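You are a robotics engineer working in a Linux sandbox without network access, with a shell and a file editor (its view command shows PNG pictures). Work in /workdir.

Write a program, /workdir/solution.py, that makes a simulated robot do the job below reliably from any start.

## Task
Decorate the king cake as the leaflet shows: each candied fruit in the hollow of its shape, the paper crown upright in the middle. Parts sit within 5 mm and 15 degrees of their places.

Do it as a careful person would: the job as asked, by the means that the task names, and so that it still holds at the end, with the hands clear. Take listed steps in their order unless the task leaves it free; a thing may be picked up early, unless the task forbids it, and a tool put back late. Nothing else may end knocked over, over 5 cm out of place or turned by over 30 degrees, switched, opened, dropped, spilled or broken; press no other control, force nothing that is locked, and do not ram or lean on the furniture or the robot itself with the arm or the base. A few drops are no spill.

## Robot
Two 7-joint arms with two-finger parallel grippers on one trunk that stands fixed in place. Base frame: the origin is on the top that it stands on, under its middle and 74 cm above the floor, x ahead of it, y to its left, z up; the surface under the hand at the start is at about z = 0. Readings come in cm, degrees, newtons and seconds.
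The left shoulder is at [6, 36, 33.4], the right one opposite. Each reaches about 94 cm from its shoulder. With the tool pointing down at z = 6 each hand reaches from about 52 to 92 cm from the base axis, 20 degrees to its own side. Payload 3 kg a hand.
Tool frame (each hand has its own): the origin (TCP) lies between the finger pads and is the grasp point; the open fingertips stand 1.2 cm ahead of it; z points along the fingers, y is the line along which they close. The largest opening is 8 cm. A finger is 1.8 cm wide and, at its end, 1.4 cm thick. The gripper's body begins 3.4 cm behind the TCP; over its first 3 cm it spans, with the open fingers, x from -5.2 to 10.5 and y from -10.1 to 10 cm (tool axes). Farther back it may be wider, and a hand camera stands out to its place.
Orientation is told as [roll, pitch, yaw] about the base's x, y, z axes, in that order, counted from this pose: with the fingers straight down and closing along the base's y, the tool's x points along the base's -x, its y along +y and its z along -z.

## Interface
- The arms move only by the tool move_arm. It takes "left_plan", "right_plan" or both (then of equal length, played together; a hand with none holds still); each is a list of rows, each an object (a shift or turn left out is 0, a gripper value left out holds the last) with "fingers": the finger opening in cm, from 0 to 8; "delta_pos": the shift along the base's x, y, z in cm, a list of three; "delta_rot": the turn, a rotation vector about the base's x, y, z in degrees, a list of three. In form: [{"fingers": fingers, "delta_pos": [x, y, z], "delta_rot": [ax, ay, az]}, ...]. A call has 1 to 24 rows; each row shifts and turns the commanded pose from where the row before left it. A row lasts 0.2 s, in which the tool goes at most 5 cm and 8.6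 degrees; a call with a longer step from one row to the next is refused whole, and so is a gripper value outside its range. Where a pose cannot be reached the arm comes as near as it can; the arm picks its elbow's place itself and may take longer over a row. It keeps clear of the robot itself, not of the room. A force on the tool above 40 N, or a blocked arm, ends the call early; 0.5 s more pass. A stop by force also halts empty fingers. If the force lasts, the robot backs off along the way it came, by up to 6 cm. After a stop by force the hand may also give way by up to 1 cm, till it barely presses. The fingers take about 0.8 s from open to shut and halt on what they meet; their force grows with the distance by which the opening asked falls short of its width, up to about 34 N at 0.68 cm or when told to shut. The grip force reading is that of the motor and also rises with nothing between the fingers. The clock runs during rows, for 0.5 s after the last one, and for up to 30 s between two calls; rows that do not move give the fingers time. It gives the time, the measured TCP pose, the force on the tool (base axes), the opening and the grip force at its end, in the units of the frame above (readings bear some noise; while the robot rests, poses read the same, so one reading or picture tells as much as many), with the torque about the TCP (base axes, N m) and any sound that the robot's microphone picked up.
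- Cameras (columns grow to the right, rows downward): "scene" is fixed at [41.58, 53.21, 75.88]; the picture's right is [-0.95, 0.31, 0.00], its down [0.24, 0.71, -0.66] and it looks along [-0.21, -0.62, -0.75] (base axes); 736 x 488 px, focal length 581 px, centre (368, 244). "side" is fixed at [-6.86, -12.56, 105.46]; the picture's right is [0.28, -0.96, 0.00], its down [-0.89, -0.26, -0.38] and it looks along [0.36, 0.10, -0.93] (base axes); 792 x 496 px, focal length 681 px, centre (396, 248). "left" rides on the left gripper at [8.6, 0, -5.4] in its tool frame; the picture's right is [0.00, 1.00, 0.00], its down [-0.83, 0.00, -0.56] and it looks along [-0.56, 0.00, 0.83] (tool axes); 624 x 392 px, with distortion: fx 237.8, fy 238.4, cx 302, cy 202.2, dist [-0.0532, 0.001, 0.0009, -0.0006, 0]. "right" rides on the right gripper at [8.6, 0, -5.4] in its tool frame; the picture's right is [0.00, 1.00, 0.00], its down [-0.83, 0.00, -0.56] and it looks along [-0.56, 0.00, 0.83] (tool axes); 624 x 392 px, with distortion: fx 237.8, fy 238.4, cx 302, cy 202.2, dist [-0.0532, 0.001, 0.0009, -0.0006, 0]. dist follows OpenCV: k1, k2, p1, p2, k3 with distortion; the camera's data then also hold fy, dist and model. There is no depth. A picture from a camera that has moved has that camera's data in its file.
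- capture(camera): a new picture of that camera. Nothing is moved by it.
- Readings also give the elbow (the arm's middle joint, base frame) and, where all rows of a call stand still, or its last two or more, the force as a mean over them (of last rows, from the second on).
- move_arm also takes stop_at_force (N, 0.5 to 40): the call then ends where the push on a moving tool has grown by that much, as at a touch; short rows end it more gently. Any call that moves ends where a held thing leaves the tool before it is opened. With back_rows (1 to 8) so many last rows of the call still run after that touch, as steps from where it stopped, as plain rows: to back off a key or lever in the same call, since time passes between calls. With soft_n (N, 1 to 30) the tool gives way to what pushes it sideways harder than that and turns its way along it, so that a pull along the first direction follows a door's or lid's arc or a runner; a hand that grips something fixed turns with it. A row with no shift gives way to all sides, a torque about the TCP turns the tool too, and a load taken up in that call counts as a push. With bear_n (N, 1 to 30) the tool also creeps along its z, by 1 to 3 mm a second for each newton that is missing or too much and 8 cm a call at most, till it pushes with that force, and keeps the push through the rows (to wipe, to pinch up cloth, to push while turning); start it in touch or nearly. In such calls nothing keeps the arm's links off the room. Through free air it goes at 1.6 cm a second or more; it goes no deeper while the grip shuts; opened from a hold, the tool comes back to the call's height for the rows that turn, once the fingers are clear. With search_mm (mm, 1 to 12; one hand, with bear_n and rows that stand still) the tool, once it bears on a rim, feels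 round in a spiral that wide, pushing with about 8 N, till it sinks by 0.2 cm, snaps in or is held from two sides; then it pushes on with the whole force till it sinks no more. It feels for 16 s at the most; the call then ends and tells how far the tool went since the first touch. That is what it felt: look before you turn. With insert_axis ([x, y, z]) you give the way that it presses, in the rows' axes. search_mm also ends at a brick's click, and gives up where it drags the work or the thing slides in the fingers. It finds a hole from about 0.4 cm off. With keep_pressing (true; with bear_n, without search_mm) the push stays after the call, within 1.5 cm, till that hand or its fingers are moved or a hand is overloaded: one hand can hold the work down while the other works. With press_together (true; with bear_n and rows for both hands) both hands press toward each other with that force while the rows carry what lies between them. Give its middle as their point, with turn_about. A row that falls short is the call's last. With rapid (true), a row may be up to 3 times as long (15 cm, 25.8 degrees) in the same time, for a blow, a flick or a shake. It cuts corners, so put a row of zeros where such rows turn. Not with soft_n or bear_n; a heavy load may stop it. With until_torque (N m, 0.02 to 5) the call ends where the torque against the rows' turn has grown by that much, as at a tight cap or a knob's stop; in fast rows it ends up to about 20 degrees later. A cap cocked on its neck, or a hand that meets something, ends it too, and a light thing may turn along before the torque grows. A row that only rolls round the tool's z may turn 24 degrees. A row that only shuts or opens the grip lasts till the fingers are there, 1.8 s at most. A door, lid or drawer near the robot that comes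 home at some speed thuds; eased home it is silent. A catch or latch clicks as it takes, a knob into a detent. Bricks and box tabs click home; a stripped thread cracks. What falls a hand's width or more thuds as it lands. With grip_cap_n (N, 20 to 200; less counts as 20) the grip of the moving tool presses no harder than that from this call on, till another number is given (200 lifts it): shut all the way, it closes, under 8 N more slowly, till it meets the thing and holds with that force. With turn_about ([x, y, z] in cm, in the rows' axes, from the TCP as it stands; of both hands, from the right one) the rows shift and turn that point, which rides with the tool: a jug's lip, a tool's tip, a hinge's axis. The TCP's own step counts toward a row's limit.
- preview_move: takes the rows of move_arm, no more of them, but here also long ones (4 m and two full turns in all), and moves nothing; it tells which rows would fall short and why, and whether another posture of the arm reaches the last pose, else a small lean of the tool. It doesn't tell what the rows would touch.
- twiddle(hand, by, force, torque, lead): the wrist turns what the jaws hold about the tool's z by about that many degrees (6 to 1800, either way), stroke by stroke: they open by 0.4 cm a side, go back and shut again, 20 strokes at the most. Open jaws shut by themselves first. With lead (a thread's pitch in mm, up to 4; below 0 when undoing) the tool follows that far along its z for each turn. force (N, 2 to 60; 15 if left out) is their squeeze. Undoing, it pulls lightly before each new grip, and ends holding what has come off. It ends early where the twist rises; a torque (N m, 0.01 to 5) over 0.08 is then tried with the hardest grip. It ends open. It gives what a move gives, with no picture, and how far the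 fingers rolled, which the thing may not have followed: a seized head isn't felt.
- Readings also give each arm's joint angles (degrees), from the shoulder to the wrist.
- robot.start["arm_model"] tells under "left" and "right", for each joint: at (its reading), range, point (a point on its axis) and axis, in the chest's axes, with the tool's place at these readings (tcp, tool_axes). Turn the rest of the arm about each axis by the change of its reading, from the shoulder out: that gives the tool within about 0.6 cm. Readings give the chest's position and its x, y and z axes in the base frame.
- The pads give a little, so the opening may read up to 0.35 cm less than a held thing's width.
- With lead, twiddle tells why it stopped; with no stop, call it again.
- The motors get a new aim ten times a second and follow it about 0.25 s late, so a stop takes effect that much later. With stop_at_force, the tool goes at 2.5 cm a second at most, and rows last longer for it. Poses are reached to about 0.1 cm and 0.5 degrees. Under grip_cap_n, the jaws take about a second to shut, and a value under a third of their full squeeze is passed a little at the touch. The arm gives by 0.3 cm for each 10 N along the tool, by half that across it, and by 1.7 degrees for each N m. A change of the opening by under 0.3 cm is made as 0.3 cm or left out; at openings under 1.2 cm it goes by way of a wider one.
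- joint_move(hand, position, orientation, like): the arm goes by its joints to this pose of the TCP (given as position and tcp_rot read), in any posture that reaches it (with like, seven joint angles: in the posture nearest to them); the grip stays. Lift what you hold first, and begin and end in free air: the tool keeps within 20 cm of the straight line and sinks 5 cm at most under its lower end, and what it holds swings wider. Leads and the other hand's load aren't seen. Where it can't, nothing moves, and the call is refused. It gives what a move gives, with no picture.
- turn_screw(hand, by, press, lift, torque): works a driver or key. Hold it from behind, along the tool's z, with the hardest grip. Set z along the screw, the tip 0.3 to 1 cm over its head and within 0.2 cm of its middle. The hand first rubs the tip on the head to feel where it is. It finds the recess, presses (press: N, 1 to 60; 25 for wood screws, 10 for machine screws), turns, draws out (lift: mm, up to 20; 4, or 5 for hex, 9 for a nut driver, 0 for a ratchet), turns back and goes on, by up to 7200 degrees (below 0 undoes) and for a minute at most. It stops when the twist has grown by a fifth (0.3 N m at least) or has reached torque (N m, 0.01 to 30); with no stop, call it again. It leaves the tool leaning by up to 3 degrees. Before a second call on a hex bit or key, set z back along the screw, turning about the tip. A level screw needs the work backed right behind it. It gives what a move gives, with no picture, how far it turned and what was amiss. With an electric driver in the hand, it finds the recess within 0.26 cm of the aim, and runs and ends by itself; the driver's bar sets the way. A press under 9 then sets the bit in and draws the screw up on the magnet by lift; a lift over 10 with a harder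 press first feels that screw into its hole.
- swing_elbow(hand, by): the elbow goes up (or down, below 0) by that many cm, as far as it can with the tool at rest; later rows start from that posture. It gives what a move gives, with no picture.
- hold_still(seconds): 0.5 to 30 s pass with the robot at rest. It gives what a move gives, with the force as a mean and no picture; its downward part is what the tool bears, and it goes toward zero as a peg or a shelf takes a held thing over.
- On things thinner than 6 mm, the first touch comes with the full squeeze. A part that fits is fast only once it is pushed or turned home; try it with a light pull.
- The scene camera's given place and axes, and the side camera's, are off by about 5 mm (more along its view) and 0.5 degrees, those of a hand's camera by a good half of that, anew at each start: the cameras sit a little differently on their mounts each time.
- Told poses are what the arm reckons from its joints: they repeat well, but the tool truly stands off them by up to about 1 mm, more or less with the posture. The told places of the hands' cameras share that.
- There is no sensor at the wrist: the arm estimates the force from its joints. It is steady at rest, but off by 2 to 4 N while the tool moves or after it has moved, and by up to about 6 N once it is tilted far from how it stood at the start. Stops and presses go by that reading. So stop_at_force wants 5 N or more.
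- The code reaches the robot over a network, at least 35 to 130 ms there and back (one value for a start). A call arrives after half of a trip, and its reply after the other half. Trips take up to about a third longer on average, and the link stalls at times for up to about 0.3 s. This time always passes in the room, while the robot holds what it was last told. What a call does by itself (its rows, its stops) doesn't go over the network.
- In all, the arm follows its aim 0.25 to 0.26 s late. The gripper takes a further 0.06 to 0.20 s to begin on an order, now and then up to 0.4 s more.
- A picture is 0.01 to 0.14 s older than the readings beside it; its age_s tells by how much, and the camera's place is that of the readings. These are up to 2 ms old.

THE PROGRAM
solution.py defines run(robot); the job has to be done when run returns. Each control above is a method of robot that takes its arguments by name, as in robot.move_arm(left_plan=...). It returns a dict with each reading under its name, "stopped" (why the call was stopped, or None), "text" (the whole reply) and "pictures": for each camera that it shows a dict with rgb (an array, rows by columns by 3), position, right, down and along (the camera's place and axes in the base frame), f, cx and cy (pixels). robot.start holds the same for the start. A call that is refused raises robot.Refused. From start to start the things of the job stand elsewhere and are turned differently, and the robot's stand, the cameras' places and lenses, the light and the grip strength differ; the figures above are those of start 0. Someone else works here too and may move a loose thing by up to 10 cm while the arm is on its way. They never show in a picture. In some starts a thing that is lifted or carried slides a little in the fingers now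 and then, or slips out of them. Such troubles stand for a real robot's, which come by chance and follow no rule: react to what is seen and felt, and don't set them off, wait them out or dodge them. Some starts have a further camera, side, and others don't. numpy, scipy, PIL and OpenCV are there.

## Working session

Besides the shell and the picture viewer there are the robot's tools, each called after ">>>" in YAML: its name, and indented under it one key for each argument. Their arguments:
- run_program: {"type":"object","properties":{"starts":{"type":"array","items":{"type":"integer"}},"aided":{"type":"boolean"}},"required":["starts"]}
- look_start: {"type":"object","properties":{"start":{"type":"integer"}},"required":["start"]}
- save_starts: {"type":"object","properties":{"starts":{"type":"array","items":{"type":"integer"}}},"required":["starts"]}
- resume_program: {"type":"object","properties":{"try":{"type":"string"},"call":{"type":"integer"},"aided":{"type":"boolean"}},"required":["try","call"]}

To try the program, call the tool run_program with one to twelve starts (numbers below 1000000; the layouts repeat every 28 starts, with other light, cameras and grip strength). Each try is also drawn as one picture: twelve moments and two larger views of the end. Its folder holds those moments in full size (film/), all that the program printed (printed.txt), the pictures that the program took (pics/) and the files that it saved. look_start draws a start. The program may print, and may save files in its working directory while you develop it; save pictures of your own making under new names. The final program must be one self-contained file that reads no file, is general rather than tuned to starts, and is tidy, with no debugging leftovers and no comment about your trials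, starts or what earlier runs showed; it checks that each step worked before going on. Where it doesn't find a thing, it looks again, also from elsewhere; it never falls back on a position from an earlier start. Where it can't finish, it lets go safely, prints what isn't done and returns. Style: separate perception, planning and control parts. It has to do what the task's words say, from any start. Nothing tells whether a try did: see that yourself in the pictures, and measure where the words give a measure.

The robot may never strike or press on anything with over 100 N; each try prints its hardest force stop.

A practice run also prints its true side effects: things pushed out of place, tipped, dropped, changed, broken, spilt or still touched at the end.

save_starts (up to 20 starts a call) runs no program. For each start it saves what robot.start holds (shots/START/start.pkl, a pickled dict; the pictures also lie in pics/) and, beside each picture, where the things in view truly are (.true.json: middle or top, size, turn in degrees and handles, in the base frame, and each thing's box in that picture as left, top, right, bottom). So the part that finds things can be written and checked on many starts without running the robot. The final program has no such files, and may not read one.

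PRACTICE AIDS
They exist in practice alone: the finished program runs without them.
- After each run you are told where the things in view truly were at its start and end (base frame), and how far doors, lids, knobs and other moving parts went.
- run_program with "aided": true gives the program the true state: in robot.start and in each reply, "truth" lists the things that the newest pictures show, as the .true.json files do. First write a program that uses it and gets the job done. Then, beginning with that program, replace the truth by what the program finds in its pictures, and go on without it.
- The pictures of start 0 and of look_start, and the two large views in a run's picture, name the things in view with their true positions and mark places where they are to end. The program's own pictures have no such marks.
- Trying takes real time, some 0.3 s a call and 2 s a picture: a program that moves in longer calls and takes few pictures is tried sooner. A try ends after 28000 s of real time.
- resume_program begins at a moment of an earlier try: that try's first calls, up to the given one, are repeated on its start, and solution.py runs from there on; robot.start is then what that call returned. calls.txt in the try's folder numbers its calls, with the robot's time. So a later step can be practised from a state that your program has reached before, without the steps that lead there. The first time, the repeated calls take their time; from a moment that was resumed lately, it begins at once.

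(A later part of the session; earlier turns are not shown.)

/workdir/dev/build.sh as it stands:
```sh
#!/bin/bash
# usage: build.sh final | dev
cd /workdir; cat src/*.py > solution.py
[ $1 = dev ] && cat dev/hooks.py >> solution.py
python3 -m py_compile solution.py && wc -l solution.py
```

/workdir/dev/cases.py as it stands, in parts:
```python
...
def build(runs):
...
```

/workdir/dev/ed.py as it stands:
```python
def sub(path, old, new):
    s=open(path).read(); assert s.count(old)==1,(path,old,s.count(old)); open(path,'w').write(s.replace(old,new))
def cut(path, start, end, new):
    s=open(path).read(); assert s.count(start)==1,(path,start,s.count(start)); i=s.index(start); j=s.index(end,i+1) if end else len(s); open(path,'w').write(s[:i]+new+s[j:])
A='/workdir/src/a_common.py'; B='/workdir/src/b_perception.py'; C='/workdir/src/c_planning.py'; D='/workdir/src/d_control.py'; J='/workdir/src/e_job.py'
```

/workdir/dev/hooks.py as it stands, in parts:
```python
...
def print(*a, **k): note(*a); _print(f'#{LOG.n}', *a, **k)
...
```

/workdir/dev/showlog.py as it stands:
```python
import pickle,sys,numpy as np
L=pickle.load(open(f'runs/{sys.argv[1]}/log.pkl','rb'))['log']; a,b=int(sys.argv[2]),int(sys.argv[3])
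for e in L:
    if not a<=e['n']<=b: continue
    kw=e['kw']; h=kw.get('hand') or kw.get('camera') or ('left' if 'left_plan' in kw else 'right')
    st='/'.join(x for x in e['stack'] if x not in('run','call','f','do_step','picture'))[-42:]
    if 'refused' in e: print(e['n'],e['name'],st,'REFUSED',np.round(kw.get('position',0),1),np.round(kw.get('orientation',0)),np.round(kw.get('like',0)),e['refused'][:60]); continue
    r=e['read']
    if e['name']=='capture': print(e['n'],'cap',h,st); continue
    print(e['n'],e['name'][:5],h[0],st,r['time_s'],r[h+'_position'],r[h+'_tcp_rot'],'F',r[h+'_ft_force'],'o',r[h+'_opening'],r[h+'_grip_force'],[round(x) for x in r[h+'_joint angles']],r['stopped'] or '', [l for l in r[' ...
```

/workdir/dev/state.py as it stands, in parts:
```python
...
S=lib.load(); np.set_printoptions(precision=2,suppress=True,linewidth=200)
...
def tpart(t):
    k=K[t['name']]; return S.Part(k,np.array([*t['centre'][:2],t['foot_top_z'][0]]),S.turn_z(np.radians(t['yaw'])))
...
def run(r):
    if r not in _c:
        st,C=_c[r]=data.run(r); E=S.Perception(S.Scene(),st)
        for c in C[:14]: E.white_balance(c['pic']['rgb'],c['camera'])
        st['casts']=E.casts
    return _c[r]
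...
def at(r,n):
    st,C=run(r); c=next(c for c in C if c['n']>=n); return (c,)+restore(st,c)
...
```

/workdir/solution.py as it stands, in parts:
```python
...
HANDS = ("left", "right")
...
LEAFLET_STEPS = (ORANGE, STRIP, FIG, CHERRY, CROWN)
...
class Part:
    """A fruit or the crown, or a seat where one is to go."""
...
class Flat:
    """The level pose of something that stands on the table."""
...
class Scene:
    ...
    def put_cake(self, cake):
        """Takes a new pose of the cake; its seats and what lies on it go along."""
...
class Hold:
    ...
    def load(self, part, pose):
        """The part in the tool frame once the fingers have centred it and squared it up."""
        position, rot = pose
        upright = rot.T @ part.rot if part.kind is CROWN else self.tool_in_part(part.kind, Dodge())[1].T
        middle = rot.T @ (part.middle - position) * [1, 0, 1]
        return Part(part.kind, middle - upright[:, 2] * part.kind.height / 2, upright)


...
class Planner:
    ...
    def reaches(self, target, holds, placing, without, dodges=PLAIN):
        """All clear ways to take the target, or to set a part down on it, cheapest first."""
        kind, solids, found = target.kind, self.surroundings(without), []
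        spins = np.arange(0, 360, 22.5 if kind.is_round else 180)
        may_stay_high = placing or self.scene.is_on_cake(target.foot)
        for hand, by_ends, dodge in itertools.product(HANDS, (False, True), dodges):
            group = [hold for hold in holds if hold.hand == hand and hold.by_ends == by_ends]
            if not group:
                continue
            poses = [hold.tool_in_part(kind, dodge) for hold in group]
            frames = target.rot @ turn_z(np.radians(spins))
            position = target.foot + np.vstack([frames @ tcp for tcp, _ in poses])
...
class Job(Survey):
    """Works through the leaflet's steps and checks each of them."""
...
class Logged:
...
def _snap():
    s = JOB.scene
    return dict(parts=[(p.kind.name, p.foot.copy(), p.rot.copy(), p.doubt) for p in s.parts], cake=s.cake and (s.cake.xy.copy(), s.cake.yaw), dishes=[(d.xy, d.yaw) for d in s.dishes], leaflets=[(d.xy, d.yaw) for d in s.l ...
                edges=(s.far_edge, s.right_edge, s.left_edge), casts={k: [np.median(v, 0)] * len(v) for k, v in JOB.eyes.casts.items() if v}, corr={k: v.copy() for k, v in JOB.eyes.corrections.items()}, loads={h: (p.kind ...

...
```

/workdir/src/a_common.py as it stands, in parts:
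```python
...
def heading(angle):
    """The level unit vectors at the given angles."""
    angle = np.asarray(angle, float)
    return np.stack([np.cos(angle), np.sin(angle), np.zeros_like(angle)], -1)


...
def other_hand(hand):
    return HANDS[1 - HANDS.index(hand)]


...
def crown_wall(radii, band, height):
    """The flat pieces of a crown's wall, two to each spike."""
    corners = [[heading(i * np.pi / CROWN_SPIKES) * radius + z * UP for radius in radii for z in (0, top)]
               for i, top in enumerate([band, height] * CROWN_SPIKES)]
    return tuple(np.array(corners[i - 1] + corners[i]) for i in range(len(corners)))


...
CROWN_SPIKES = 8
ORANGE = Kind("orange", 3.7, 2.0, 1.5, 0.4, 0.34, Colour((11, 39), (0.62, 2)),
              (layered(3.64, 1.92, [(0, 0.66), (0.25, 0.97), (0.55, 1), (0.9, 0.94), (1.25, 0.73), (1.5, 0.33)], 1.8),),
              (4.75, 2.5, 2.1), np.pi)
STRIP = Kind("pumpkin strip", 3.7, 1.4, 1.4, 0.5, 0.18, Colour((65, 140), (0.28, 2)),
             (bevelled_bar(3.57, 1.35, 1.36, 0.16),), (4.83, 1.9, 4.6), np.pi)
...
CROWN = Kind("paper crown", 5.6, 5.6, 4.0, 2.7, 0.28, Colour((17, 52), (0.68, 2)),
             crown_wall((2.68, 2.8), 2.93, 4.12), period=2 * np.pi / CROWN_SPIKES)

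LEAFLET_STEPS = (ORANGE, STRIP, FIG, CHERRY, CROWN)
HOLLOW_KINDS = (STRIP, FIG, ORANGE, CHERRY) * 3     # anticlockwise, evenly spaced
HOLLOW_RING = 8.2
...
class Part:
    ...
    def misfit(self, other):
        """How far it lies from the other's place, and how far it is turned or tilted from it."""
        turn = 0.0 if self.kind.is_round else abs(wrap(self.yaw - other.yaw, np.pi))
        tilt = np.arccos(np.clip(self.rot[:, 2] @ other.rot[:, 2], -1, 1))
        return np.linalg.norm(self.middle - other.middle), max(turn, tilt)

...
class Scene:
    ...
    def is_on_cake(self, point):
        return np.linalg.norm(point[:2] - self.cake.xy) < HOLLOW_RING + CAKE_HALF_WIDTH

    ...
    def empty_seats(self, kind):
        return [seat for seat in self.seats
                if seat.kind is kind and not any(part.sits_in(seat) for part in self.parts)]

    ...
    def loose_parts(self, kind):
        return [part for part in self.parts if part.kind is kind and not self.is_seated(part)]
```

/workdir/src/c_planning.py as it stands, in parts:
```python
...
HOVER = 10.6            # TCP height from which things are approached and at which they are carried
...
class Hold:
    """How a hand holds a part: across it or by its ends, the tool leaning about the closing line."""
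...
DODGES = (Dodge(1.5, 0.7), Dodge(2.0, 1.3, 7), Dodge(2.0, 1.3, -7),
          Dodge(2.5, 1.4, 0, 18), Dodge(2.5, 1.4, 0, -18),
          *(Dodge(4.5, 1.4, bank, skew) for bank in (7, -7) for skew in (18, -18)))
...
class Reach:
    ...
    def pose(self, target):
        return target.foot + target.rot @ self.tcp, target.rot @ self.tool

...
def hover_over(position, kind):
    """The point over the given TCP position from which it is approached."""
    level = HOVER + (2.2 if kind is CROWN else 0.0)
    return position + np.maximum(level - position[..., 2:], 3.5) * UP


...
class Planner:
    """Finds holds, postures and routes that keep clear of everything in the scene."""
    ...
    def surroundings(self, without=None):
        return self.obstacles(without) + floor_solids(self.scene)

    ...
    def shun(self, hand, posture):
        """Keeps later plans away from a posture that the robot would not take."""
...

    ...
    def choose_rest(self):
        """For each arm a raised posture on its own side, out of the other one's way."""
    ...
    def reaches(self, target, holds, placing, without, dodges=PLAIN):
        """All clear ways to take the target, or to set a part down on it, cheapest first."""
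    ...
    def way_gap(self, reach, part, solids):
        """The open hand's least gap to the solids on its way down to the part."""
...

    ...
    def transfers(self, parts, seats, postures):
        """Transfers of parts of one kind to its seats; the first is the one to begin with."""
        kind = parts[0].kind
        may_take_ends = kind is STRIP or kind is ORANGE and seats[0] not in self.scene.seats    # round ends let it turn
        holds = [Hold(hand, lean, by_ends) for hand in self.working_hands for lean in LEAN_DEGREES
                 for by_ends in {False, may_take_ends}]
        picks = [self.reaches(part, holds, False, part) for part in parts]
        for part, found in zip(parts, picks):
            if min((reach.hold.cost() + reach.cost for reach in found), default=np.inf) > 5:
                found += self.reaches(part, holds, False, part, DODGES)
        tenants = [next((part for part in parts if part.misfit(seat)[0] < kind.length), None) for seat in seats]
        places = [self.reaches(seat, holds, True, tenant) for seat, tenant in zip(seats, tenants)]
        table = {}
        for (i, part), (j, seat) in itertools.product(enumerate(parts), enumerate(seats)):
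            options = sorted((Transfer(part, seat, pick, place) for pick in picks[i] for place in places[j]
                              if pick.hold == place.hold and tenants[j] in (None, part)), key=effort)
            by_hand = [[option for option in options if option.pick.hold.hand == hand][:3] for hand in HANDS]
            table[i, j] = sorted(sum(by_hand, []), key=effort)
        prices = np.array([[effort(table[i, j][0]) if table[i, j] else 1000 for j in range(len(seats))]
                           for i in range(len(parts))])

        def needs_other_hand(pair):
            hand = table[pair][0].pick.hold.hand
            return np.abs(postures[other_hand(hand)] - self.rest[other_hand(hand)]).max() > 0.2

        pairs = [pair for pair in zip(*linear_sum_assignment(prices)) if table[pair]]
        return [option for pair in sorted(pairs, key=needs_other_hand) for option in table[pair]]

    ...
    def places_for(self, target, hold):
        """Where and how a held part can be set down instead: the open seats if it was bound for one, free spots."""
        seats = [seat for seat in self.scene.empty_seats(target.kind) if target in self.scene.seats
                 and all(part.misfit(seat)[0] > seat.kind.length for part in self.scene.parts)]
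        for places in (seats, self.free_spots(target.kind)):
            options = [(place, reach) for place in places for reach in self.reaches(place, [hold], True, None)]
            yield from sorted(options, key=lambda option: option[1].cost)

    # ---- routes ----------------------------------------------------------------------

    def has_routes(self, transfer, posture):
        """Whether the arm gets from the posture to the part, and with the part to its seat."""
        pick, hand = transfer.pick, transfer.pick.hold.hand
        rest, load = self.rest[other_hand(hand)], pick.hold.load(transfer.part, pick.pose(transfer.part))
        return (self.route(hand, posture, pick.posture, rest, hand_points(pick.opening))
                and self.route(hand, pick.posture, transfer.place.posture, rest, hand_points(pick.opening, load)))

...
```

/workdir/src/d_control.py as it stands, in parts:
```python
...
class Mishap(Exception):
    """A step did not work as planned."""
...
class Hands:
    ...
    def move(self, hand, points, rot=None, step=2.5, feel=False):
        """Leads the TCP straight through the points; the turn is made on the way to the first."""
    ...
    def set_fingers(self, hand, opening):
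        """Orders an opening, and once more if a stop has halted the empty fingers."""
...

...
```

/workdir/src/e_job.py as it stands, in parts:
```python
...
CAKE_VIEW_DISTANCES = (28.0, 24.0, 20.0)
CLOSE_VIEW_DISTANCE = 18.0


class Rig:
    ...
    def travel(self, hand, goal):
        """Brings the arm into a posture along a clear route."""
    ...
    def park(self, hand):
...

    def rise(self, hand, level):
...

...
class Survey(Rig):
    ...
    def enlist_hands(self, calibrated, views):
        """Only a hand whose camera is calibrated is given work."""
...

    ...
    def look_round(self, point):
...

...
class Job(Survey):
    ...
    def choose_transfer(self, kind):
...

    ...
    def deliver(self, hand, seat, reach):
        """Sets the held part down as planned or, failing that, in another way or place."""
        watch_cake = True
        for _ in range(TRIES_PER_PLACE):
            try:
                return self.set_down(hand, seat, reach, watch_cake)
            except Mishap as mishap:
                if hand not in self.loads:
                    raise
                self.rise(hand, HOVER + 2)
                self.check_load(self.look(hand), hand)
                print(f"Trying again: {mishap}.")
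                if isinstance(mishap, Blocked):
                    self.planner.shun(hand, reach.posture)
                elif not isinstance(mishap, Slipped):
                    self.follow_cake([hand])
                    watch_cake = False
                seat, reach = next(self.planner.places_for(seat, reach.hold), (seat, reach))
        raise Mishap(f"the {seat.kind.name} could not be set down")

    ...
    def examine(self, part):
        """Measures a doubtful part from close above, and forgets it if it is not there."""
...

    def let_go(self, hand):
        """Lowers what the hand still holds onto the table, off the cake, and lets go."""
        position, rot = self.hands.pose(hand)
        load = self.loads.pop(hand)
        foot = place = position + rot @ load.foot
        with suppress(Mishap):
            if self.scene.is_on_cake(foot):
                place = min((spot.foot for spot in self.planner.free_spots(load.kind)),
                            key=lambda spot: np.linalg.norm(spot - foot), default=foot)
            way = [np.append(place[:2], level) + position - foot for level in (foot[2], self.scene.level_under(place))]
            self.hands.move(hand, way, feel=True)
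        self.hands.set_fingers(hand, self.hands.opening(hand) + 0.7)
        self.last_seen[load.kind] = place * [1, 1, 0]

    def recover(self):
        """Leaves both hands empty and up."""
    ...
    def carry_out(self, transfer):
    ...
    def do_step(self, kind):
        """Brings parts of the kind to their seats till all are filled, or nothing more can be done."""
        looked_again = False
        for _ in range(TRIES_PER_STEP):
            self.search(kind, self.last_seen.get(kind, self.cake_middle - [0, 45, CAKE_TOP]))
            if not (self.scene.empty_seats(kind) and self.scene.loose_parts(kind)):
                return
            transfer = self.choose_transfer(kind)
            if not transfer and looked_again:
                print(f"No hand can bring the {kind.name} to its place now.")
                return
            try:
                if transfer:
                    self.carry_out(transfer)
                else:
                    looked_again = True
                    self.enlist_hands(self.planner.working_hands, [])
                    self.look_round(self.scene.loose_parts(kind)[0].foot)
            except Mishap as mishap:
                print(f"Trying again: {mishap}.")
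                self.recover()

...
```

```bash
cd /workdir/dev && cat > /tmp/e.py <<'EOF'
from ed import *
sub(A, '''             crown_wall((2.68, 2.8), 2.93, 4.12), period=2 * np.pi / CROWN_SPIKES)
''', '''             crown_wall((2.68, 2.8), 2.93, 4.12), period=2 * np.pi / CROWN_SPIKES)
CROWN_CORE = replace(CROWN, length=0.2, width=0.2, height=3.1, grip_level=2.0)  # what fingers in the crown stand round
CROWN_PLAY = np.array([0.45, 0.2, 0.0])     # how far such fingers go along the tool's axes till they meet its wall
''')
sub(C, '''        kind = parts[0].kind
        may_take_ends = kind is STRIP or kind is ORANGE and seats[0] not in self.scene.seats    # round ends let it turn
''', '''        kind, is_final = parts[0].kind, any(seat in self.scene.seats for seat in seats)
        may_take_ends = kind is STRIP or kind is ORANGE and not is_final    # round ends let it turn
        dodges = [dodge for dodge in DODGES if not (kind is CROWN and is_final and dodge.bank_degrees)]
''')
sub(C, "found += self.reaches(part, holds, False, part, DODGES)", "found += self.reaches(part, holds, False, part, dodges)")
sub(C, '''    # ---- routes ---''', '''    def nudges(self, crown, seat):
        """Reaches into the crown, at its seat, that are also clear where it stands now; cheapest first."""
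        core, holds = replace(seat, kind=CROWN_CORE), [Hold(hand, 0) for hand in self.working_hands]
        return [reach for reach in self.reaches(core, holds, False, crown)
                if self.way_gap(reach, replace(core, foot=crown.foot), self.surroundings(crown)) > -0.5]

    # ---- routes ---''')
sub(J, '''    def let_go(self, hand):''', '''    def centre_crown(self, crown, seat):
        """Pushes a crown that stands in the cake's hole to the middle, from within."""
        reach = next(iter(self.planner.nudges(crown, seat)), None)
        if reach is None:
            raise Mishap("no hand gets into the crown")
        hand = reach.hold.hand
        self.park(other_hand(hand))
        self.hands.set_fingers(hand, reach.opening - 1.0)
        try:
            self.travel(hand, reach.posture)
        except Blocked:
            self.planner.shun(hand, reach.posture)
            raise
        middle, rot = reach.pose(seat)
        way = (seat.foot - crown.foot) * [1, 1, 0]
        self.hands.move(hand, [hover_over(middle - way, CROWN_CORE), middle - way], rot, feel=True)
        self.hands.set_fingers(hand, reach.opening)
        self.hands.move(hand, [middle + rot @ (CROWN_PLAY * (way @ rot)) / np.linalg.norm(way)], step=0.3, feel=True)
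        self.hands.move(hand, [middle])
        self.hands.move(hand, [hover_over(middle, CROWN)], step=1.5)
        crown.foot = seat.foot
        self.examine(crown)

    def let_go(self, hand):''')
cut(J, '''            if not (self.scene.empty_seats(kind) and self.scene.loose_parts(kind)):''', '''            except Mishap as mishap:
                print(f"Trying again: {mishap}.")
                self.recover()''', '''            parts, seats = self.scene.loose_parts(kind), self.scene.empty_seats(kind)
            if not (parts and seats):
                return
            nearest = min(parts, key=lambda part: part.misfit(seats[0]))
            try:
                if kind is CROWN and self.scene.is_on_cake(nearest.foot):
                    self.centre_crown(nearest, seats[0])
                elif transfer := self.choose_transfer(kind):
                    self.carry_out(transfer)
                elif not looked_again:
                    looked_again = True
                    self.enlist_hands(self.planner.working_hands, [])
                    self.look_round(nearest.foot)
                else:
                    print(f"No hand can bring the {kind.name} to its place now.")
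                    return
''')
EOF
PYTHONPATH=. python /tmp/e.py && cat data.py | head -40 && cat lib.py && cat > /tmp/t.py <<'EOF'
from state import *
import glob
st,C=run('029_start63')
for n in (281,283,287,289,291,295):
    c,sc,E,v=at('029_start63',n)
    t=[tpart(t) for t in c['truth'] if t['name']=='paper crown'][0]
    cr=[p for p in sc.parts if p.kind is S.CROWN][0]
    print(n,'known',cr.foot,'true',t.foot,'cake',sc.cake.xy)
P=S.Planner(st,sc); P.choose_rest()
for ang in range(0,360,45):
  for d in (0.6,1.1):
    cr.foot=sc.seats[-1].foot+S.heading(np.radians(ang))*d
    t0=time.time(); R=P.nudges(cr,sc.seats[-1])
    print(ang,d,len(R),[(r.hold.hand[0],round(np.degrees(np.arctan2(r.tool[1,0],r.tool[0,0]))),round(r.tcp[2]-1.2,2),round(r.cost,1)) for r in R[:4]],round(time.time()-t0,2))
EOF
OMP_NUM_THREADS=1 PYTHONPATH=. python /tmp/t.py
```

```text
import pickle,glob,cv2,json,numpy as np
def run(name):
    D=pickle.load(open(f'/workdir/runs/{name}/log.pkl','rb')); L=D['log']; st=dict(D['start'])
    fs=sorted(glob.glob(f'/workdir/runs/{name}/pics/*.png'),key=lambda f:int(f.split('/')[-1].split('_')[0]))
    def pic(f):
        d=json.load(open(f[:-4]+'.json')); d={k:(np.array(v) if isinstance(v,list) else v) for k,v in d.items()}; d['rgb']=cv2.imread(f)[:,:,::-1].copy(); return d
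    st['pictures']={f.split('_')[-1][:-4]:pic(f) for f in fs if '/000_' in f}
    fs=[f for f in fs if '/000_' not in f]; caps=[e for e in L if e['name']=='capture']
    for e,f in zip(caps,fs):
        assert f.endswith(e['kw']['camera']+'.png'),(f,e['n'])
        e['file']=f; e['camera']=e['kw']['camera']; e['pic']=dict(e['cam'],rgb=cv2.imread(f)[:,:,::-1].copy())
        e['where']='/'.join(x for x in e['stack'] if x not in('run','call','f','do_step','picture','look'))
    return st,caps[:len(fs)]
import types,glob,sys
def load(files=None):
    S=types.ModuleType('S'); sys.modules['S']=S
    for f in sorted(glob.glob('/workdir/src/*.py')):
        exec(compile(open(f).read(),f,'exec'),S.__dict__)
    return STraceback (most recent call last):
  File "/tmp/t.py", line 1, in <module>
    from state import *
  File "/workdir/dev/state.py", line 2, in <module>
    import lib,data,cv2,numpy as np
  File "/workdir/dev/data.py", line 1, in <module>
    import pickle,glob,cv2,json,numpy as np
ModuleNotFoundError: No module named 'cv2'
```

```bash
cd /workdir/dev && echo $PYTHONPATH; python --version; OMP_NUM_THREADS=1 PYTHONPATH=.:$PYTHONPATH python /tmp/t.py
```

```text
Python 3.13.15
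281 known [33.72  1.98  0.4 ] true [33.7  2.6  0.4] cake [33.72  1.98]
283 known [33.79  2.37  0.4 ] true [33.7  2.6  0.4] cake [33.72  1.98]
287 known [33.79  2.54  0.4 ] true [33.7  2.6  0.4] cake [33.72  1.98]
289 known [33.68  2.81  0.4 ] true [33.7  2.6  0.4] cake [33.72  1.98]
291 known [33.68  2.81  0.4 ] true [33.7  2.6  0.4] cake [33.72  1.98]
295 known [33.67  2.76  0.4 ] true [33.7  2.6  0.4] cake [33.72  1.98]
0 0.6 4 [('l', 90, np.float64(2.05), np.float64(0.0)), ('r', -158, np.float64(2.45), np.float64(0.6)), ('l', -158, np.float64(2.45), np.float64(0.6)), ('r', 90, np.float64(2.05), np.float64(0.9))] 0.09
0 1.1 4 [('l', 90, np.float64(2.05), np.float64(0.0)), ('r', -158, np.float64(2.45), np.float64(0.6)), ('l', -158, np.float64(2.45), np.float64(0.6)), ('r', 90, np.float64(2.05), np.float64(0.9))] 0.09
45 0.6 4 [('l', 90, np.float64(2.05), np.float64(0.0)), ('r', -158, np.float64(2.45), np.float64(0.6)), ('l', -158, np.float64(2.45), np.float64(0.6)), ('r', 90, np.float64(2.05), np.float64(0.9))] 0.09
45 1.1 4 [('l', 90, np.float64(2.05), np.float64(0.0)), ('r', -158, np.float64(2.45), np.float64(0.6)), ('l', -158, np.float64(2.45), np.float64(0.6)), ('r', 90, np.float64(2.05), np.float64(0.9))] 0.09
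90 0.6 4 [('l', 90, np.float64(2.05), np.float64(0.0)), ('r', -158, np.float64(2.45), np.float64(0.6)), ('l', -158, np.float64(2.45), np.float64(0.6)), ('r', 90, np.float64(2.05), np.float64(0.9))] 0.09
90 1.1 2 [('r', -158, np.float64(2.45), np.float64(0.6)), ('l', -158, np.float64(2.45), np.float64(0.6))] 0.09
135 0.6 4 [('l', 90, np.float64(2.05), np.float64(0.0)), ('r', -158, np.float64(2.45), np.float64(0.6)), ('l', -158, np.float64(2.45), np.float64(0.6)), ('r', 90, np.float64(2.05), np.float64(0.9))] 0.09
135 1.1 4 [('l', 90, np.float64(2.05), np.float64(0.0)), ('r', -158, np.float64(2.45), np.float64(0.6)), ('l', -158, np.float64(2.45), np.float64(0.6)), ('r', 90, np.float64(2.05), np.float64(0.9))] 0.1
180 0.6 4 [('l', 90, np.float64(2.05), np.float64(0.0)), ('r', -158, np.float64(2.45), np.float64(0.6)), ('l', -158, np.float64(2.45), np.float64(0.6)), ('r', 90, np.float64(2.05), np.float64(0.9))] 0.1
180 1.1 4 [('l', 90, np.float64(2.05), np.float64(0.0)), ('r', -158, np.float64(2.45), np.float64(0.6)), ('l', -158, np.float64(2.45), np.float64(0.6)), ('r', 90, np.float64(2.05), np.float64(0.9))] 0.1
225 0.6 4 [('l', 90, np.float64(2.05), np.float64(0.0)), ('r', -158, np.float64(2.45), np.float64(0.6)), ('l', -158, np.float64(2.45), np.float64(0.6)), ('r', 90, np.float64(2.05), np.float64(0.9))] 0.1
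225 1.1 4 [('l', 90, np.float64(2.05), np.float64(0.0)), ('r', -158, np.float64(2.45), np.float64(0.6)), ('l', -158, np.float64(2.45), np.float64(0.6)), ('r', 90, np.float64(2.05), np.float64(0.9))] 0.1
270 0.6 4 [('l', 90, np.float64(2.05), np.float64(0.0)), ('r', -158, np.float64(2.45), np.float64(0.6)), ('l', -158, np.float64(2.45), np.float64(0.6)), ('r', 90, np.float64(2.05), np.float64(0.9))] 0.11
270 1.1 4 [('l', 90, np.float64(2.05), np.float64(0.0)), ('r', -158, np.float64(2.45), np.float64(0.6)), ('l', -158, np.float64(2.45), np.float64(0.6)), ('r', 90, np.float64(2.05), np.float64(0.9))] 0.1
315 0.6 4 [('l', 90, np.float64(2.05), np.float64(0.0)), ('r', -158, np.float64(2.45), np.float64(0.6)), ('l', -158, np.float64(2.45), np.float64(0.6)), ('r', 90, np.float64(2.05), np.float64(0.9))] 0.09
315 1.1 4 [('l', 90, np.float64(2.05), np.float64(0.0)), ('r', -158, np.float64(2.45), np.float64(0.6)), ('l', -158, np.float64(2.45), np.float64(0.6)), ('r', 90, np.float64(2.05), np.float64(0.9))] 0.09
```

```bash
cd /workdir/dev && python - <<'EOF'
from ed import *
sub(C, "spins = np.arange(0, 360, 22.5 if kind.is_round else 180)", "spins = np.arange(0, 360, 15 if kind.is_round else 180)")
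EOF
cat > resume.py <<'EOF'
"""usage: resume.py RUN N [extra python]  -> dev solution that restores the scene known at call N"""
import sys,pickle,base64,subprocess,zlib; sys.path.insert(0,'/workdir/dev')
import data,numpy as np
r,n=sys.argv[1],int(sys.argv[2])
st,C=data.run(r); L=pickle.load(open(f'/workdir/runs/{r}/log.pkl','rb'))['log']
s=next(e for e in L if e['n']>n and 'scene' in e)['scene']
for p in st['pictures'].values(): p.pop('rgb')
st.pop('truth',None)
blob=base64.b64encode(zlib.compress(pickle.dumps((st,s)))).decode()
subprocess.run(['/workdir/dev/build.sh','dev'])
open('/workdir/solution.py','a').write(f'''
import base64, zlib
def run(robot):
    global LOG, JOB
    st, s = pickle.loads(zlib.decompress(base64.b64decode("{blob}")))
    LOG = Logged(robot); now = LOG.start; LOG.start = st
    JOB = j = Job(LOG); j.hands.reply = now; j.hands.aims = {{h: j.hands.pose(h) for h in HANDS}}
    N = {{k.name: k for k in LEAFLET_STEPS}}; sc = j.scene
    sc.put_cake(Flat(*s['cake'])); sc.parts = [Part(N[n], f, R, d) for n, f, R, d in s['parts']]
    sc.dishes = [Flat(*d) for d in s['dishes']]; sc.leaflets = [Flat(*d) for d in s['leaflets']]
    sc.far_edge, sc.right_edge, sc.left_edge = s['edges']
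    for k, v in s['corr'].items(): j.eyes.corrections[k][:] = v
    j.eyes.casts.update(s['casts']); j.planner.choose_rest(); j.survey = lambda: None
    try:
        exec({sys.argv[3] if len(sys.argv)>3 else ''!r}, globals(), dict(j=j, sc=sc))
        j.run()
    except Exception: traceback.print_exc(file=sys.stdout)
    finally:
        pickle.dump(dict(log=LOG.log, notes=LOG.notes, end=_snap(), start={{k: v for k, v in st.items() if k != 'pictures'}}), open('log.pkl', 'wb'))
''')
EOF
python resume.py 029_start63 287 && tail -c 600 ../solution.py; sed -n 284,290p ../runs/029_start63/calls.txt | cut -c1-150
```

```text
2068 solution.py
']]
    sc.dishes = [Flat(*d) for d in s['dishes']]; sc.leaflets = [Flat(*d) for d in s['leaflets']]
    sc.far_edge, sc.right_edge, sc.left_edge = s['edges']
    for k, v in s['corr'].items(): j.eyes.corrections[k][:] = v
    j.eyes.casts.update(s['casts']); j.planner.choose_rest(); j.survey = lambda: None
    try:
        exec('', globals(), dict(j=j, sc=sc))
        j.run()
    except Exception: traceback.print_exc(file=sys.stdout)
    finally:
        pickle.dump(dict(log=LOG.log, notes=LOG.notes, end=_snap(), start={k: v for k, v in st.items() if k != 'pictures'}), open('log.pkl', 'wb'))
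284 364.3 s joint_move
285 364.4 s capture
286 366.2 s joint_move
287 366.3 s capture
288 397.3 s joint_move
289 397.4 s capture
290 428.3 s joint_move
```

>>> resume_program:
  try: "029_start63"
  call: 287
  aided: true

```text
start 63: the program ran to its end; ended at 496 s after 67 calls; force stops 0; side effects: none; picture: runs/030_start63/film.png
truly, at the start (base frame, cm): candied orange middle [28.1, 35.7, 1.2], turned -13.0 degrees; candied cherry middle [18.3, -26.0, 1.4], turned -24.0 degrees; candied pumpkin strip middle [29.9, 27.2, 1.1], turned -21.0 degrees; candied fig middle [30.7, -21.7, 1.8], turned -34.0 degrees; candied orange middle [23.9, -27.1, 1.2], turned 11.0 degrees; candied cherry middle [37.9, 30.2, 1.4], turned -10.0 degrees; candied pumpkin strip middle [19.3, -19.3, 1.1], turned 14.0 degrees; candied fig middle [24.5, 30.4, 1.8], turned -45.0 degrees; candied orange middle [34.6, 24.4, 1.2], turned -45.0 degrees; candied cherry middle [32.9, 32.8, 1.4], turned -31.0 degrees; candied pumpkin strip middle [29.6, -28.1, 1.1], turned -33.0 degrees; candied fig middle [25.2, -20.4, 1.8], turned 7.0 degrees; paper crown middle [35.3, -48.9, 2.0], turned -150.0 degrees; leaflet middle [59.8, 6.5, 13.3], turned -93.0 degrees; fruit dish middle [24.3, -23.7, 0.6], turned -100.0 degrees; king cake middle [33.7, 2.0, 2.8], turned -90.0 degrees
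truly, at the end (base frame, cm): candied orange middle [25.5, 2.0, 5.6], turned 0.0 degrees; candied cherry middle [26.6, -2.3, 5.8], turned -19.0 degrees; candied pumpkin strip middle [29.5, 9.2, 5.6], turned -59.0 degrees; candied fig middle [40.7, 6.1, 6.2], turned -26.0 degrees; candied orange middle [37.8, -5.1, 5.6], turned -65.0 degrees; candied cherry middle [40.7, -2.1, 5.8], turned -40.0 degrees; candied pumpkin strip middle [41.8, 2.0, 5.6], turned 0.0 degrees; candied fig middle [26.6, 6.0, 6.2], turned -97.0 degrees; candied orange middle [37.7, 9.2, 5.6], turned -113.0 degrees; candied cherry middle [33.6, 10.2, 5.8], turned -76.0 degrees; candied pumpkin strip middle [29.6, -5.1, 5.6], turned 61.0 degrees; candied fig middle [33.6, -6.2, 6.2], turned -37.0 degrees; paper crown middle [40.7, 54.8, 2.7], turned 143.0 degrees; cinnamon shaker middle [34.7, 55.5, 4.1], turned -90.0 degrees; silver sieve middle [34.2, 65.0, 1.2], turned -90.0 degrees; leaflet middle [57.0, 79.0, 13.3], turned -90.0 degrees
#4 examined paper crown True 0.8 0.0
#16 examined paper crown False 0.0 0.0
#42 examined orange True 0.08 0.0
#67 Not done: 1 x paper crown.
```

View /workdir/runs/030_start63/film.png

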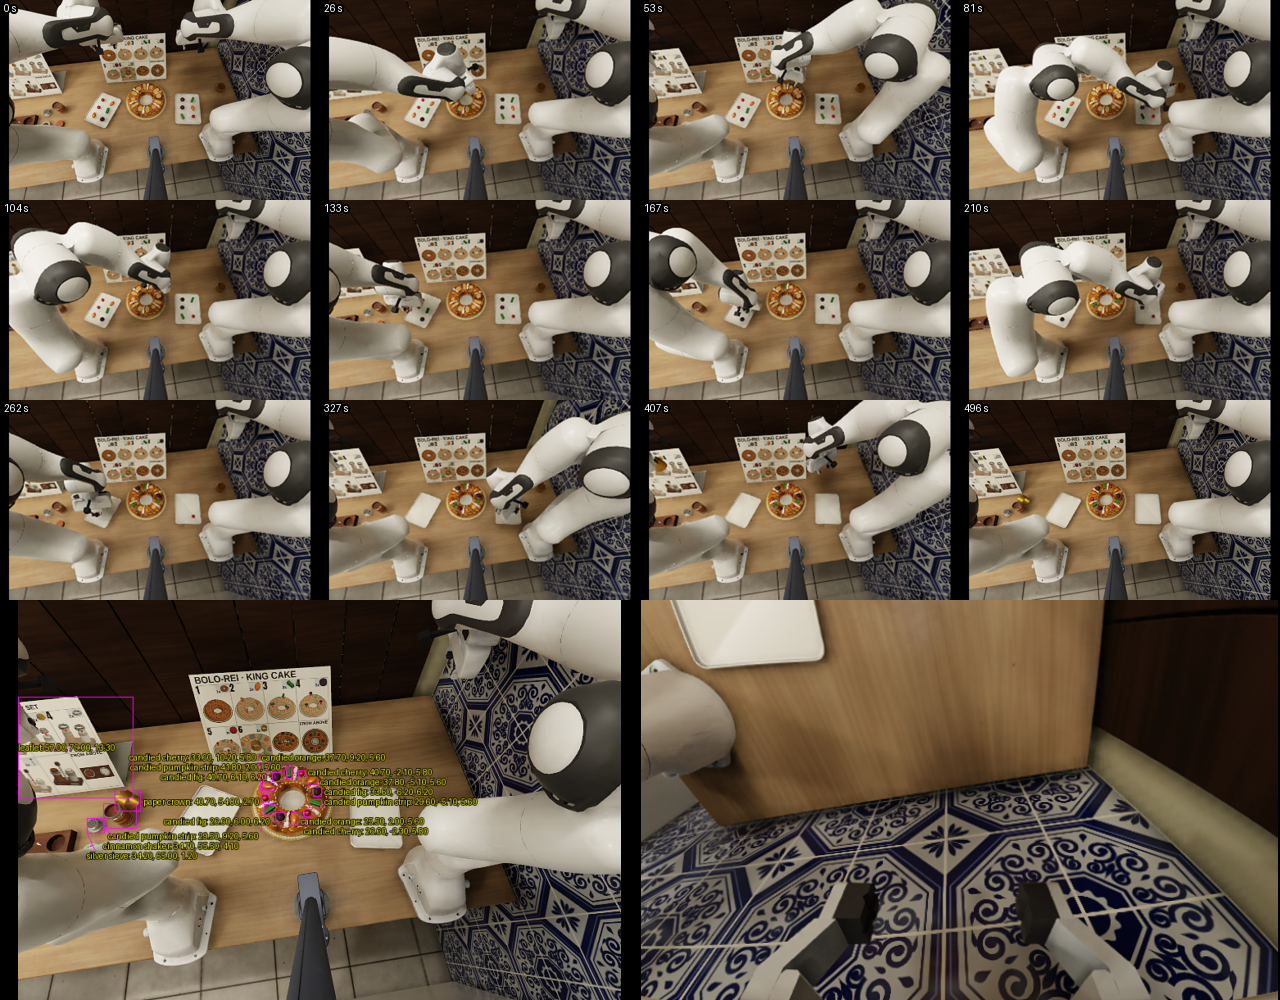

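```bash
cd /workdir && cat runs/030_start63/printed.txt; python dev/showlog.py 030_start63 1 30; ls runs/030_start63/pics | head -20
```

```text
#4 examined paper crown True 0.8 0.0
#16 examined paper crown False 0.0 0.0
#42 examined orange True 0.08 0.0
#67 Not done: 1 x paper crown.
1 joint r t/look_from/travel/swing/joint_move/arrive 367.5 [35.55, 5.16, 21.21] [0.0, 23.2, 60.0] F [0.8, 0.1, -2.8] o 5.92 0.1 [52, 14, 3, 115, -3, 73, -3]  
2 cap right inspect/follow_cake/look_at/look_from/look
3 joint r t/look_from/travel/swing/joint_move/arrive 369.1 [35.77, 6.36, 12.04] [0.0, 23.5, 60.0] F [-0.6, -1.5, -0.8] o 5.92 0.3 [54, 25, 1, 115, -2, 64, -3]  
4 cap right ate/inspect/examine/look_at/look_from/look
5 joint r _crown/park/travel/swing/joint_move/arrive 372.8 [49.32, -43.7, 36.07] [0.0, -0.1, -100.0] F [0.3, 0.7, 0.3] o 5.92 0.1 [-10, -20, 0, 136, 0, 64, 90]  
6 move_ l decorate/centre_crown/set_fingers 373.8 [44.05, 57.96, 36.06] [0.1, 0.2, 120.1] F [-0.4, 0.4, -1.3] o 0.47 0.1 [-29, -20, -1, 136, 0, 64, 90]  
7 joint l entre_crown/travel/swing/joint_move/arrive 377.6 [51.42, 27.69, 25.81] [-0.2, 0.0, -45.0] F [1.8, 2.4, -0.9] o 0.47 0.0 [10, -9, 0, 141, 0, 48, -35]  
8 joint l entre_crown/travel/swing/joint_move/arrive 381.3 [33.71, 1.97, 10.61] [-0.2, 0.0, 150.5] F [2.2, 0.5, -0.3] o 0.47 0.1 [51, 8, 0, 149, 0, 23, -158]  
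9 move_ l decorate/centre_crown/move/arrive/drive 385.0 [33.72, 2.78, 3.61] [-0.2, 0.0, 150.6] F [1.5, -0.5, -0.1] o 0.47 0.0 [50, 20, 0, 148, -1, 12, -158]  
10 move_ l decorate/centre_crown/set_fingers 386.0 [33.72, 2.78, 3.63] [-0.2, 0.0, 150.1] F [1.2, -0.2, 0.5] o 1.4 0.1 [50, 20, 0, 148, -1, 12, -159]  
11 move_ l decorate/centre_crown/move/arrive/drive 387.4 [33.86, 1.68, 3.65] [-0.2, 0.0, 150.1] F [0.4, 0.9, -1.4] o 1.4 0.1 [52, 21, -1, 146, 0, 13, -159]  
12 move_ l decorate/centre_crown/move/arrive/drive 388.3 [33.71, 1.91, 3.64] [-0.2, 0.0, 150.1] F [0.6, 0.3, -1.6] o 1.4 0.1 [52, 21, -1, 147, 0, 12, -159]  
13 move_ l decorate/centre_crown/move/arrive/drive 390.3 [33.72, 1.99, 12.81] [-0.2, 0.0, 150.1] F [1.3, 0.5, -2.6] o 1.4 0.0 [51, 4, 0, 149, 0, 26, -159]  
14 joint l k_from/park/travel/swing/joint_move/arrive 397.0 [44.09, 57.99, 35.98] [0.0, 0.3, 119.9] F [2.1, -0.7, -1.4] o 1.4 0.1 [-28, -20, -2, 136, 0, 64, 90]  
15 joint r t/look_from/travel/swing/joint_move/arrive 400.0 [35.78, 5.59, 12.01] [0.1, 23.7, 60.3] F [-0.1, -1.1, -1.2] o 5.92 0.0 [54, 24, 1, 116, -3, 63, -4]  
16 cap right entre_crown/examine/look_at/look_from/look
17 joint r t/look_from/travel/swing/joint_move/arrive 403.3 [36.65, -41.31, 17.6] [0.2, 23.3, 29.9] F [0.9, 1.3, -2.4] o 5.92 0.1 [-8, -14, 4, 158, -14, 56, -24]  
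18 cap right e/search/look_round/look_at/look_from/look
19 joint r t/look_from/travel/swing/joint_move/arrive 405.0 [41.72, -42.99, 17.59] [0.1, 23.3, 60.2] F [-0.5, 0.0, -2.5] o 5.92 0.0 [-7, -9, 3, 154, -27, 49, -43]  
20 cap right e/search/look_round/look_at/look_from/look
21 joint r t/look_from/travel/swing/joint_move/arrive 407.4 [42.96, -22.73, 17.63] [-0.1, 23.5, 30.0] F [0.4, -0.4, -1.7] o 5.92 0.1 [6, 1, 16, 140, -4, 62, -6]  
22 cap right e/search/look_round/look_at/look_from/look
23 joint r k_from/park/travel/swing/joint_move/arrive 411.1 [49.33, -43.67, 35.99] [0.2, 0.0, -99.8] F [1.4, 0.0, -0.2] o 5.92 0.2 [-12, -20, 2, 136, 1, 64, 89]  
24 joint l t/look_from/travel/swing/joint_move/arrive 414.2 [41.65, -6.05, 17.54] [-0.2, 23.4, -60.2] F [1.2, 1.4, -4.0] o 1.4 0.1 [50, 24, 0, 106, -4, 73, -7]  
25 cap left e/search/look_round/look_at/look_from/look
26 joint l k_from/park/travel/swing/joint_move/arrive 417.8 [44.11, 58.0, 36.03] [-0.1, -0.1, 120.0] F [1.8, -0.3, -1.6] o 1.4 0.1 [-29, -20, -1, 136, 0, 64, 90]  
27 joint r t/look_from/travel/swing/joint_move/arrive 420.9 [16.93, -1.25, 17.64] [-0.1, 23.4, 30.0] F [0.4, -1.8, -1.9] o 5.92 0.1 [63, -6, 4, 149, 17, 57, 25]  
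28 cap right e/search/look_round/look_at/look_from/look
29 joint r k_from/park/travel/swing/joint_move/arrive 424.4 [49.33, -43.66, 36.03] [0.0, -0.1, -100.0] F [0.6, -0.6, -1.4] o 5.92 0.1 [-10, -20, 0, 136, 0, 64, 90]  
30 joint l t/look_from/travel/swing/joint_move/arrive 427.4 [42.93, 16.68, 17.47] [0.0, 23.2, -29.9] F [2.0, 2.0, -2.0] o 1.4 0.1 [26, 5, 2, 135, -1, 63, -1]  
326_right.json
326_right.png
328_right.json
328_right.png
330_right.json
330_right.png
343_right.json
343_right.png
345_right.json
345_right.png
347_right.json
347_right.png
350_right.json
350_right.png
353_left.json
353_left.png
356_right.json
356_right.png
359_left.json
359_left.png
```

```bash
cd /workdir && python - <<'EOF'
import pickle
L=pickle.load(open('runs/030_start63/log.pkl','rb'))['log']
for e in L[:17]:
    t=[(t['centre'],t.get('tilt'),t['yaw']) for t in (e.get('truth') or []) if t['name']=='paper crown']
    print(e['n'],e['name'],t,e['read'].get('stopped'),e['read']['left_opening'],e['read']['left_grip_force'], e['read']['text'][-120:].replace('\n',' | ') if 'text' in e['read'] else '')
EOF
ls runs/030_start63/film
```

```text
1 joint_move [([33.7, 2.6, 2.4], 0, -88.0)] None 2.73 0.0 ition: [-0.01, -0.0, 33.38] | chest axes: [[1.0, 0.0, 0.0], [0.0, 1.0, 0.0], [0.0, 0.0, 1.0]] | head pan, tilt: [-8.3, 64.1]
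2 capture [([33.7, 2.6, 2.4], 0, -88.0)] None 2.73 0.0 ition: [-0.01, -0.0, 33.38] | chest axes: [[1.0, 0.0, 0.0], [0.0, 1.0, 0.0], [0.0, 0.0, 1.0]] | head pan, tilt: [-8.3, 64.1]
3 joint_move [([33.7, 2.6, 2.4], 0, -88.0)] None 2.73 0.2 ition: [-0.01, -0.0, 33.38] | chest axes: [[1.0, 0.0, 0.0], [0.0, 1.0, 0.0], [0.0, 0.0, 1.0]] | head pan, tilt: [-8.3, 64.1]
4 capture [([33.7, 2.6, 2.4], 0, -88.0)] None 2.73 0.2 ition: [-0.01, -0.0, 33.38] | chest axes: [[1.0, 0.0, 0.0], [0.0, 1.0, 0.0], [0.0, 0.0, 1.0]] | head pan, tilt: [-8.3, 64.1]
5 joint_move [([33.7, 2.6, 2.4], 0, -88.0)] None 2.73 0.1 [-0.01, -0.0, 33.38] | chest axes: [[1.0, -0.0001, 0.0], [0.0001, 1.0, 0.0], [0.0, 0.0, 1.0]] | head pan, tilt: [-8.3, 64.1]
6 move_arm [([33.7, 2.6, 2.4], 0, -88.0)] None 0.47 0.1 ition: [-0.01, -0.0, 33.38] | chest axes: [[1.0, 0.0, 0.0], [0.0, 1.0, 0.0], [0.0, 0.0, 1.0]] | head pan, tilt: [-8.3, 64.1]
7 joint_move [([33.7, 2.6, 2.4], 0, -88.0)] None 0.47 0.0 ition: [-0.01, -0.0, 33.38] | chest axes: [[1.0, 0.0, 0.0], [0.0, 1.0, 0.0], [0.0, 0.0, 1.0]] | head pan, tilt: [-8.3, 64.1]
8 joint_move [([33.7, 2.6, 2.4], 0, -88.0)] None 0.47 0.1 ition: [-0.01, -0.0, 33.38] | chest axes: [[1.0, 0.0, 0.0], [0.0, 1.0, 0.0], [0.0, 0.0, 1.0]] | head pan, tilt: [-8.3, 64.1]
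9 move_arm [([33.7, 2.6, 2.4], 0, -88.0)] None 0.47 0.0 ition: [-0.01, -0.0, 33.38] | chest axes: [[1.0, 0.0, 0.0], [0.0, 1.0, 0.0], [0.0, 0.0, 1.0]] | head pan, tilt: [-8.3, 64.1]
10 move_arm [([33.7, 2.8, 2.4], 0, -88.0)] None 1.4 0.1 ition: [-0.01, -0.0, 33.38] | chest axes: [[1.0, 0.0, 0.0], [0.0, 1.0, 0.0], [0.0, 0.0, 1.0]] | head pan, tilt: [-8.3, 64.1]
11 move_arm [([33.9, 1.7, 2.4], 0, -88.0)] None 1.4 0.1 ition: [-0.01, -0.0, 33.38] | chest axes: [[1.0, 0.0, 0.0], [0.0, 1.0, 0.0], [0.0, 0.0, 1.0]] | head pan, tilt: [-8.3, 64.1]
12 move_arm [([33.7, 1.9, 2.4], 0, -88.0)] None 1.4 0.1 ition: [-0.01, -0.0, 33.38] | chest axes: [[1.0, 0.0, 0.0], [0.0, 1.0, 0.0], [0.0, 0.0, 1.0]] | head pan, tilt: [-8.3, 64.1]
13 move_arm [([33.7, 2.0, 11.6], 0, -88.0)] None 1.4 0.0 ition: [-0.01, -0.0, 33.38] | chest axes: [[1.0, 0.0, 0.0], [0.0, 1.0, 0.0], [0.0, 0.0, 1.0]] | head pan, tilt: [-8.3, 64.1]
14 joint_move [([44.1, 57.9, 34.7], 0, -118.0)] None 1.4 0.1 ition: [-0.01, -0.0, 33.38] | chest axes: [[1.0, 0.0, 0.0], [0.0, 1.0, 0.0], [0.0, 0.0, 1.0]] | head pan, tilt: [-8.3, 64.1]
15 joint_move [([44.1, 57.9, 34.7], 0, -119.0)] None 1.4 0.0 [-0.01, -0.0, 33.38] | chest axes: [[1.0, 0.0001, 0.0], [-0.0001, 1.0, 0.0], [0.0, 0.0, 1.0]] | head pan, tilt: [-8.3, 64.1]
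16 capture [([44.1, 57.9, 34.7], 0, -119.0)] None 1.4 0.0 [-0.01, -0.0, 33.38] | chest axes: [[1.0, 0.0001, 0.0], [-0.0001, 1.0, 0.0], [0.0, 0.0, 1.0]] | head pan, tilt: [-8.3, 64.1]
17 joint_move [([44.1, 57.9, 34.7], 0, -119.0)] None 1.4 0.0 [-0.01, -0.0, 33.38] | chest axes: [[1.0, -0.0002, 0.0], [0.0002, 1.0, 0.0], [0.0, 0.0, 1.0]] | head pan, tilt: [-8.3, 64.1]
00_0s.png
01_26s.png
02_53s.png
03_81s.png
04_104s.png
05_133s.png
06_167s.png
07_210s.png
08_262s.png
09_327s.png
10_407s.png
11_496s.png
```

```bash
cd /workdir/dev && python - <<'EOF'
from ed import *
cut(A, "CROWN_CORE = ", "\nLEAFLET_STEPS", '''CROWN_CORE = replace(CROWN, length=0.1, width=0.1, height=3.1, grip_level=2.0)  # what fingers that fill it stand round
''')
cut(J, "    def centre_crown(self, crown, seat):", "    def let_go(self, hand):", '''    def centre_crown(self, crown, seat):
        """Shifts a crown that stands in the cake's hole to the middle, with the fingers spread inside it."""
        for reach in self.planner.nudges(crown, seat)[:4]:
            hand = reach.hold.hand
            with suppress(Blocked):
                self.park(other_hand(hand))
                self.hands.set_fingers(hand, NEARLY_SHUT)
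                self.travel(hand, reach.posture)
                break
        else:
            raise Mishap("no hand gets into the crown")
        position, rot = reach.pose(replace(seat, foot=crown.foot))
        self.hands.move(hand, [hover_over(position, CROWN_CORE), position], rot, feel=True)
        try:
            self.hands.set_fingers(hand, reach.opening)
            self.hands.move(hand, [reach.pose(seat)[0]], step=0.3, feel=True)
            crown.foot = seat.foot
        finally:
            self.hands.set_fingers(hand, NEARLY_SHUT)
        self.rise(hand, HOVER + 2)
        self.examine(crown)

''')
sub(J, "CLOSE_VIEW_DISTANCE = 18.0\n", "CLOSE_VIEW_DISTANCE = 18.0\nNEARLY_SHUT = 0.4\n")
EOF
python resume.py 029_start63 287
```

```text
2067 solution.py
```

>>> resume_program:
  try: "029_start63"
  call: 287
  aided: true

```text
start 63: the program ran to its end; ended at 445 s after 38 calls; force stops 0; side effects: none; picture: runs/031_start63/film.png
truly, at the start (base frame, cm): candied orange middle [28.1, 35.7, 1.2], turned -13.0 degrees; candied cherry middle [18.3, -26.0, 1.4], turned -24.0 degrees; candied pumpkin strip middle [29.9, 27.2, 1.1], turned -21.0 degrees; candied fig middle [30.7, -21.7, 1.8], turned -34.0 degrees; candied orange middle [23.9, -27.1, 1.2], turned 11.0 degrees; candied cherry middle [37.9, 30.2, 1.4], turned -10.0 degrees; candied pumpkin strip middle [19.3, -19.3, 1.1], turned 14.0 degrees; candied fig middle [24.5, 30.4, 1.8], turned -45.0 degrees; candied orange middle [34.6, 24.4, 1.2], turned -45.0 degrees; candied cherry middle [32.9, 32.8, 1.4], turned -31.0 degrees; candied pumpkin strip middle [29.6, -28.1, 1.1], turned -33.0 degrees; candied fig middle [25.2, -20.4, 1.8], turned 7.0 degrees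; paper crown middle [35.3, -48.9, 2.0], turned -150.0 degrees; leaflet middle [59.8, 6.5, 13.3], turned -93.0 degrees; fruit dish middle [24.3, -23.7, 0.6], turned -100.0 degrees; king cake middle [33.7, 2.0, 2.8], turned -90.0 degrees
truly, at the end (base frame, cm): candied orange middle [25.5, 2.0, 5.6], turned 0.0 degrees; candied cherry middle [26.6, -2.3, 5.8], turned -19.0 degrees; candied pumpkin strip middle [29.5, 9.2, 5.6], turned -59.0 degrees; candied fig middle [40.7, 6.1, 6.2], turned -26.0 degrees; candied orange middle [37.8, -5.1, 5.6], turned -65.0 degrees; candied cherry middle [40.7, -2.1, 5.8], turned -40.0 degrees; candied pumpkin strip middle [41.8, 2.0, 5.6], turned 0.0 degrees; candied fig middle [26.6, 6.0, 6.2], turned -97.0 degrees; candied orange middle [37.7, 9.2, 5.6], turned -113.0 degrees; candied cherry middle [33.6, 10.2, 5.8], turned -76.0 degrees; candied pumpkin strip middle [29.6, -5.1, 5.6], turned 61.0 degrees; candied fig middle [33.6, -6.2, 6.2], turned -37.0 degrees; paper crown middle [33.7, 2.1, 2.4], turned -89.0 degrees; cinnamon shaker middle [34.7, 55.5, 4.1], turned -90.0 degrees; silver sieve middle [34.2, 65.0, 1.2], turned -90.0 degrees; leaflet middle [57.0, 79.0, 13.3], turned -90.0 degrees
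#4 examined orange True 0.29 0.18
#6 examined paper crown True 0.85 0.0
#18 examined paper crown True 0.43 0.0
#30 examined paper crown True 0.32 0.0
#34 examined orange True 0.27 0.18
#37 examined orange True 0.12 0.03
#38 The cake is decorated.
```

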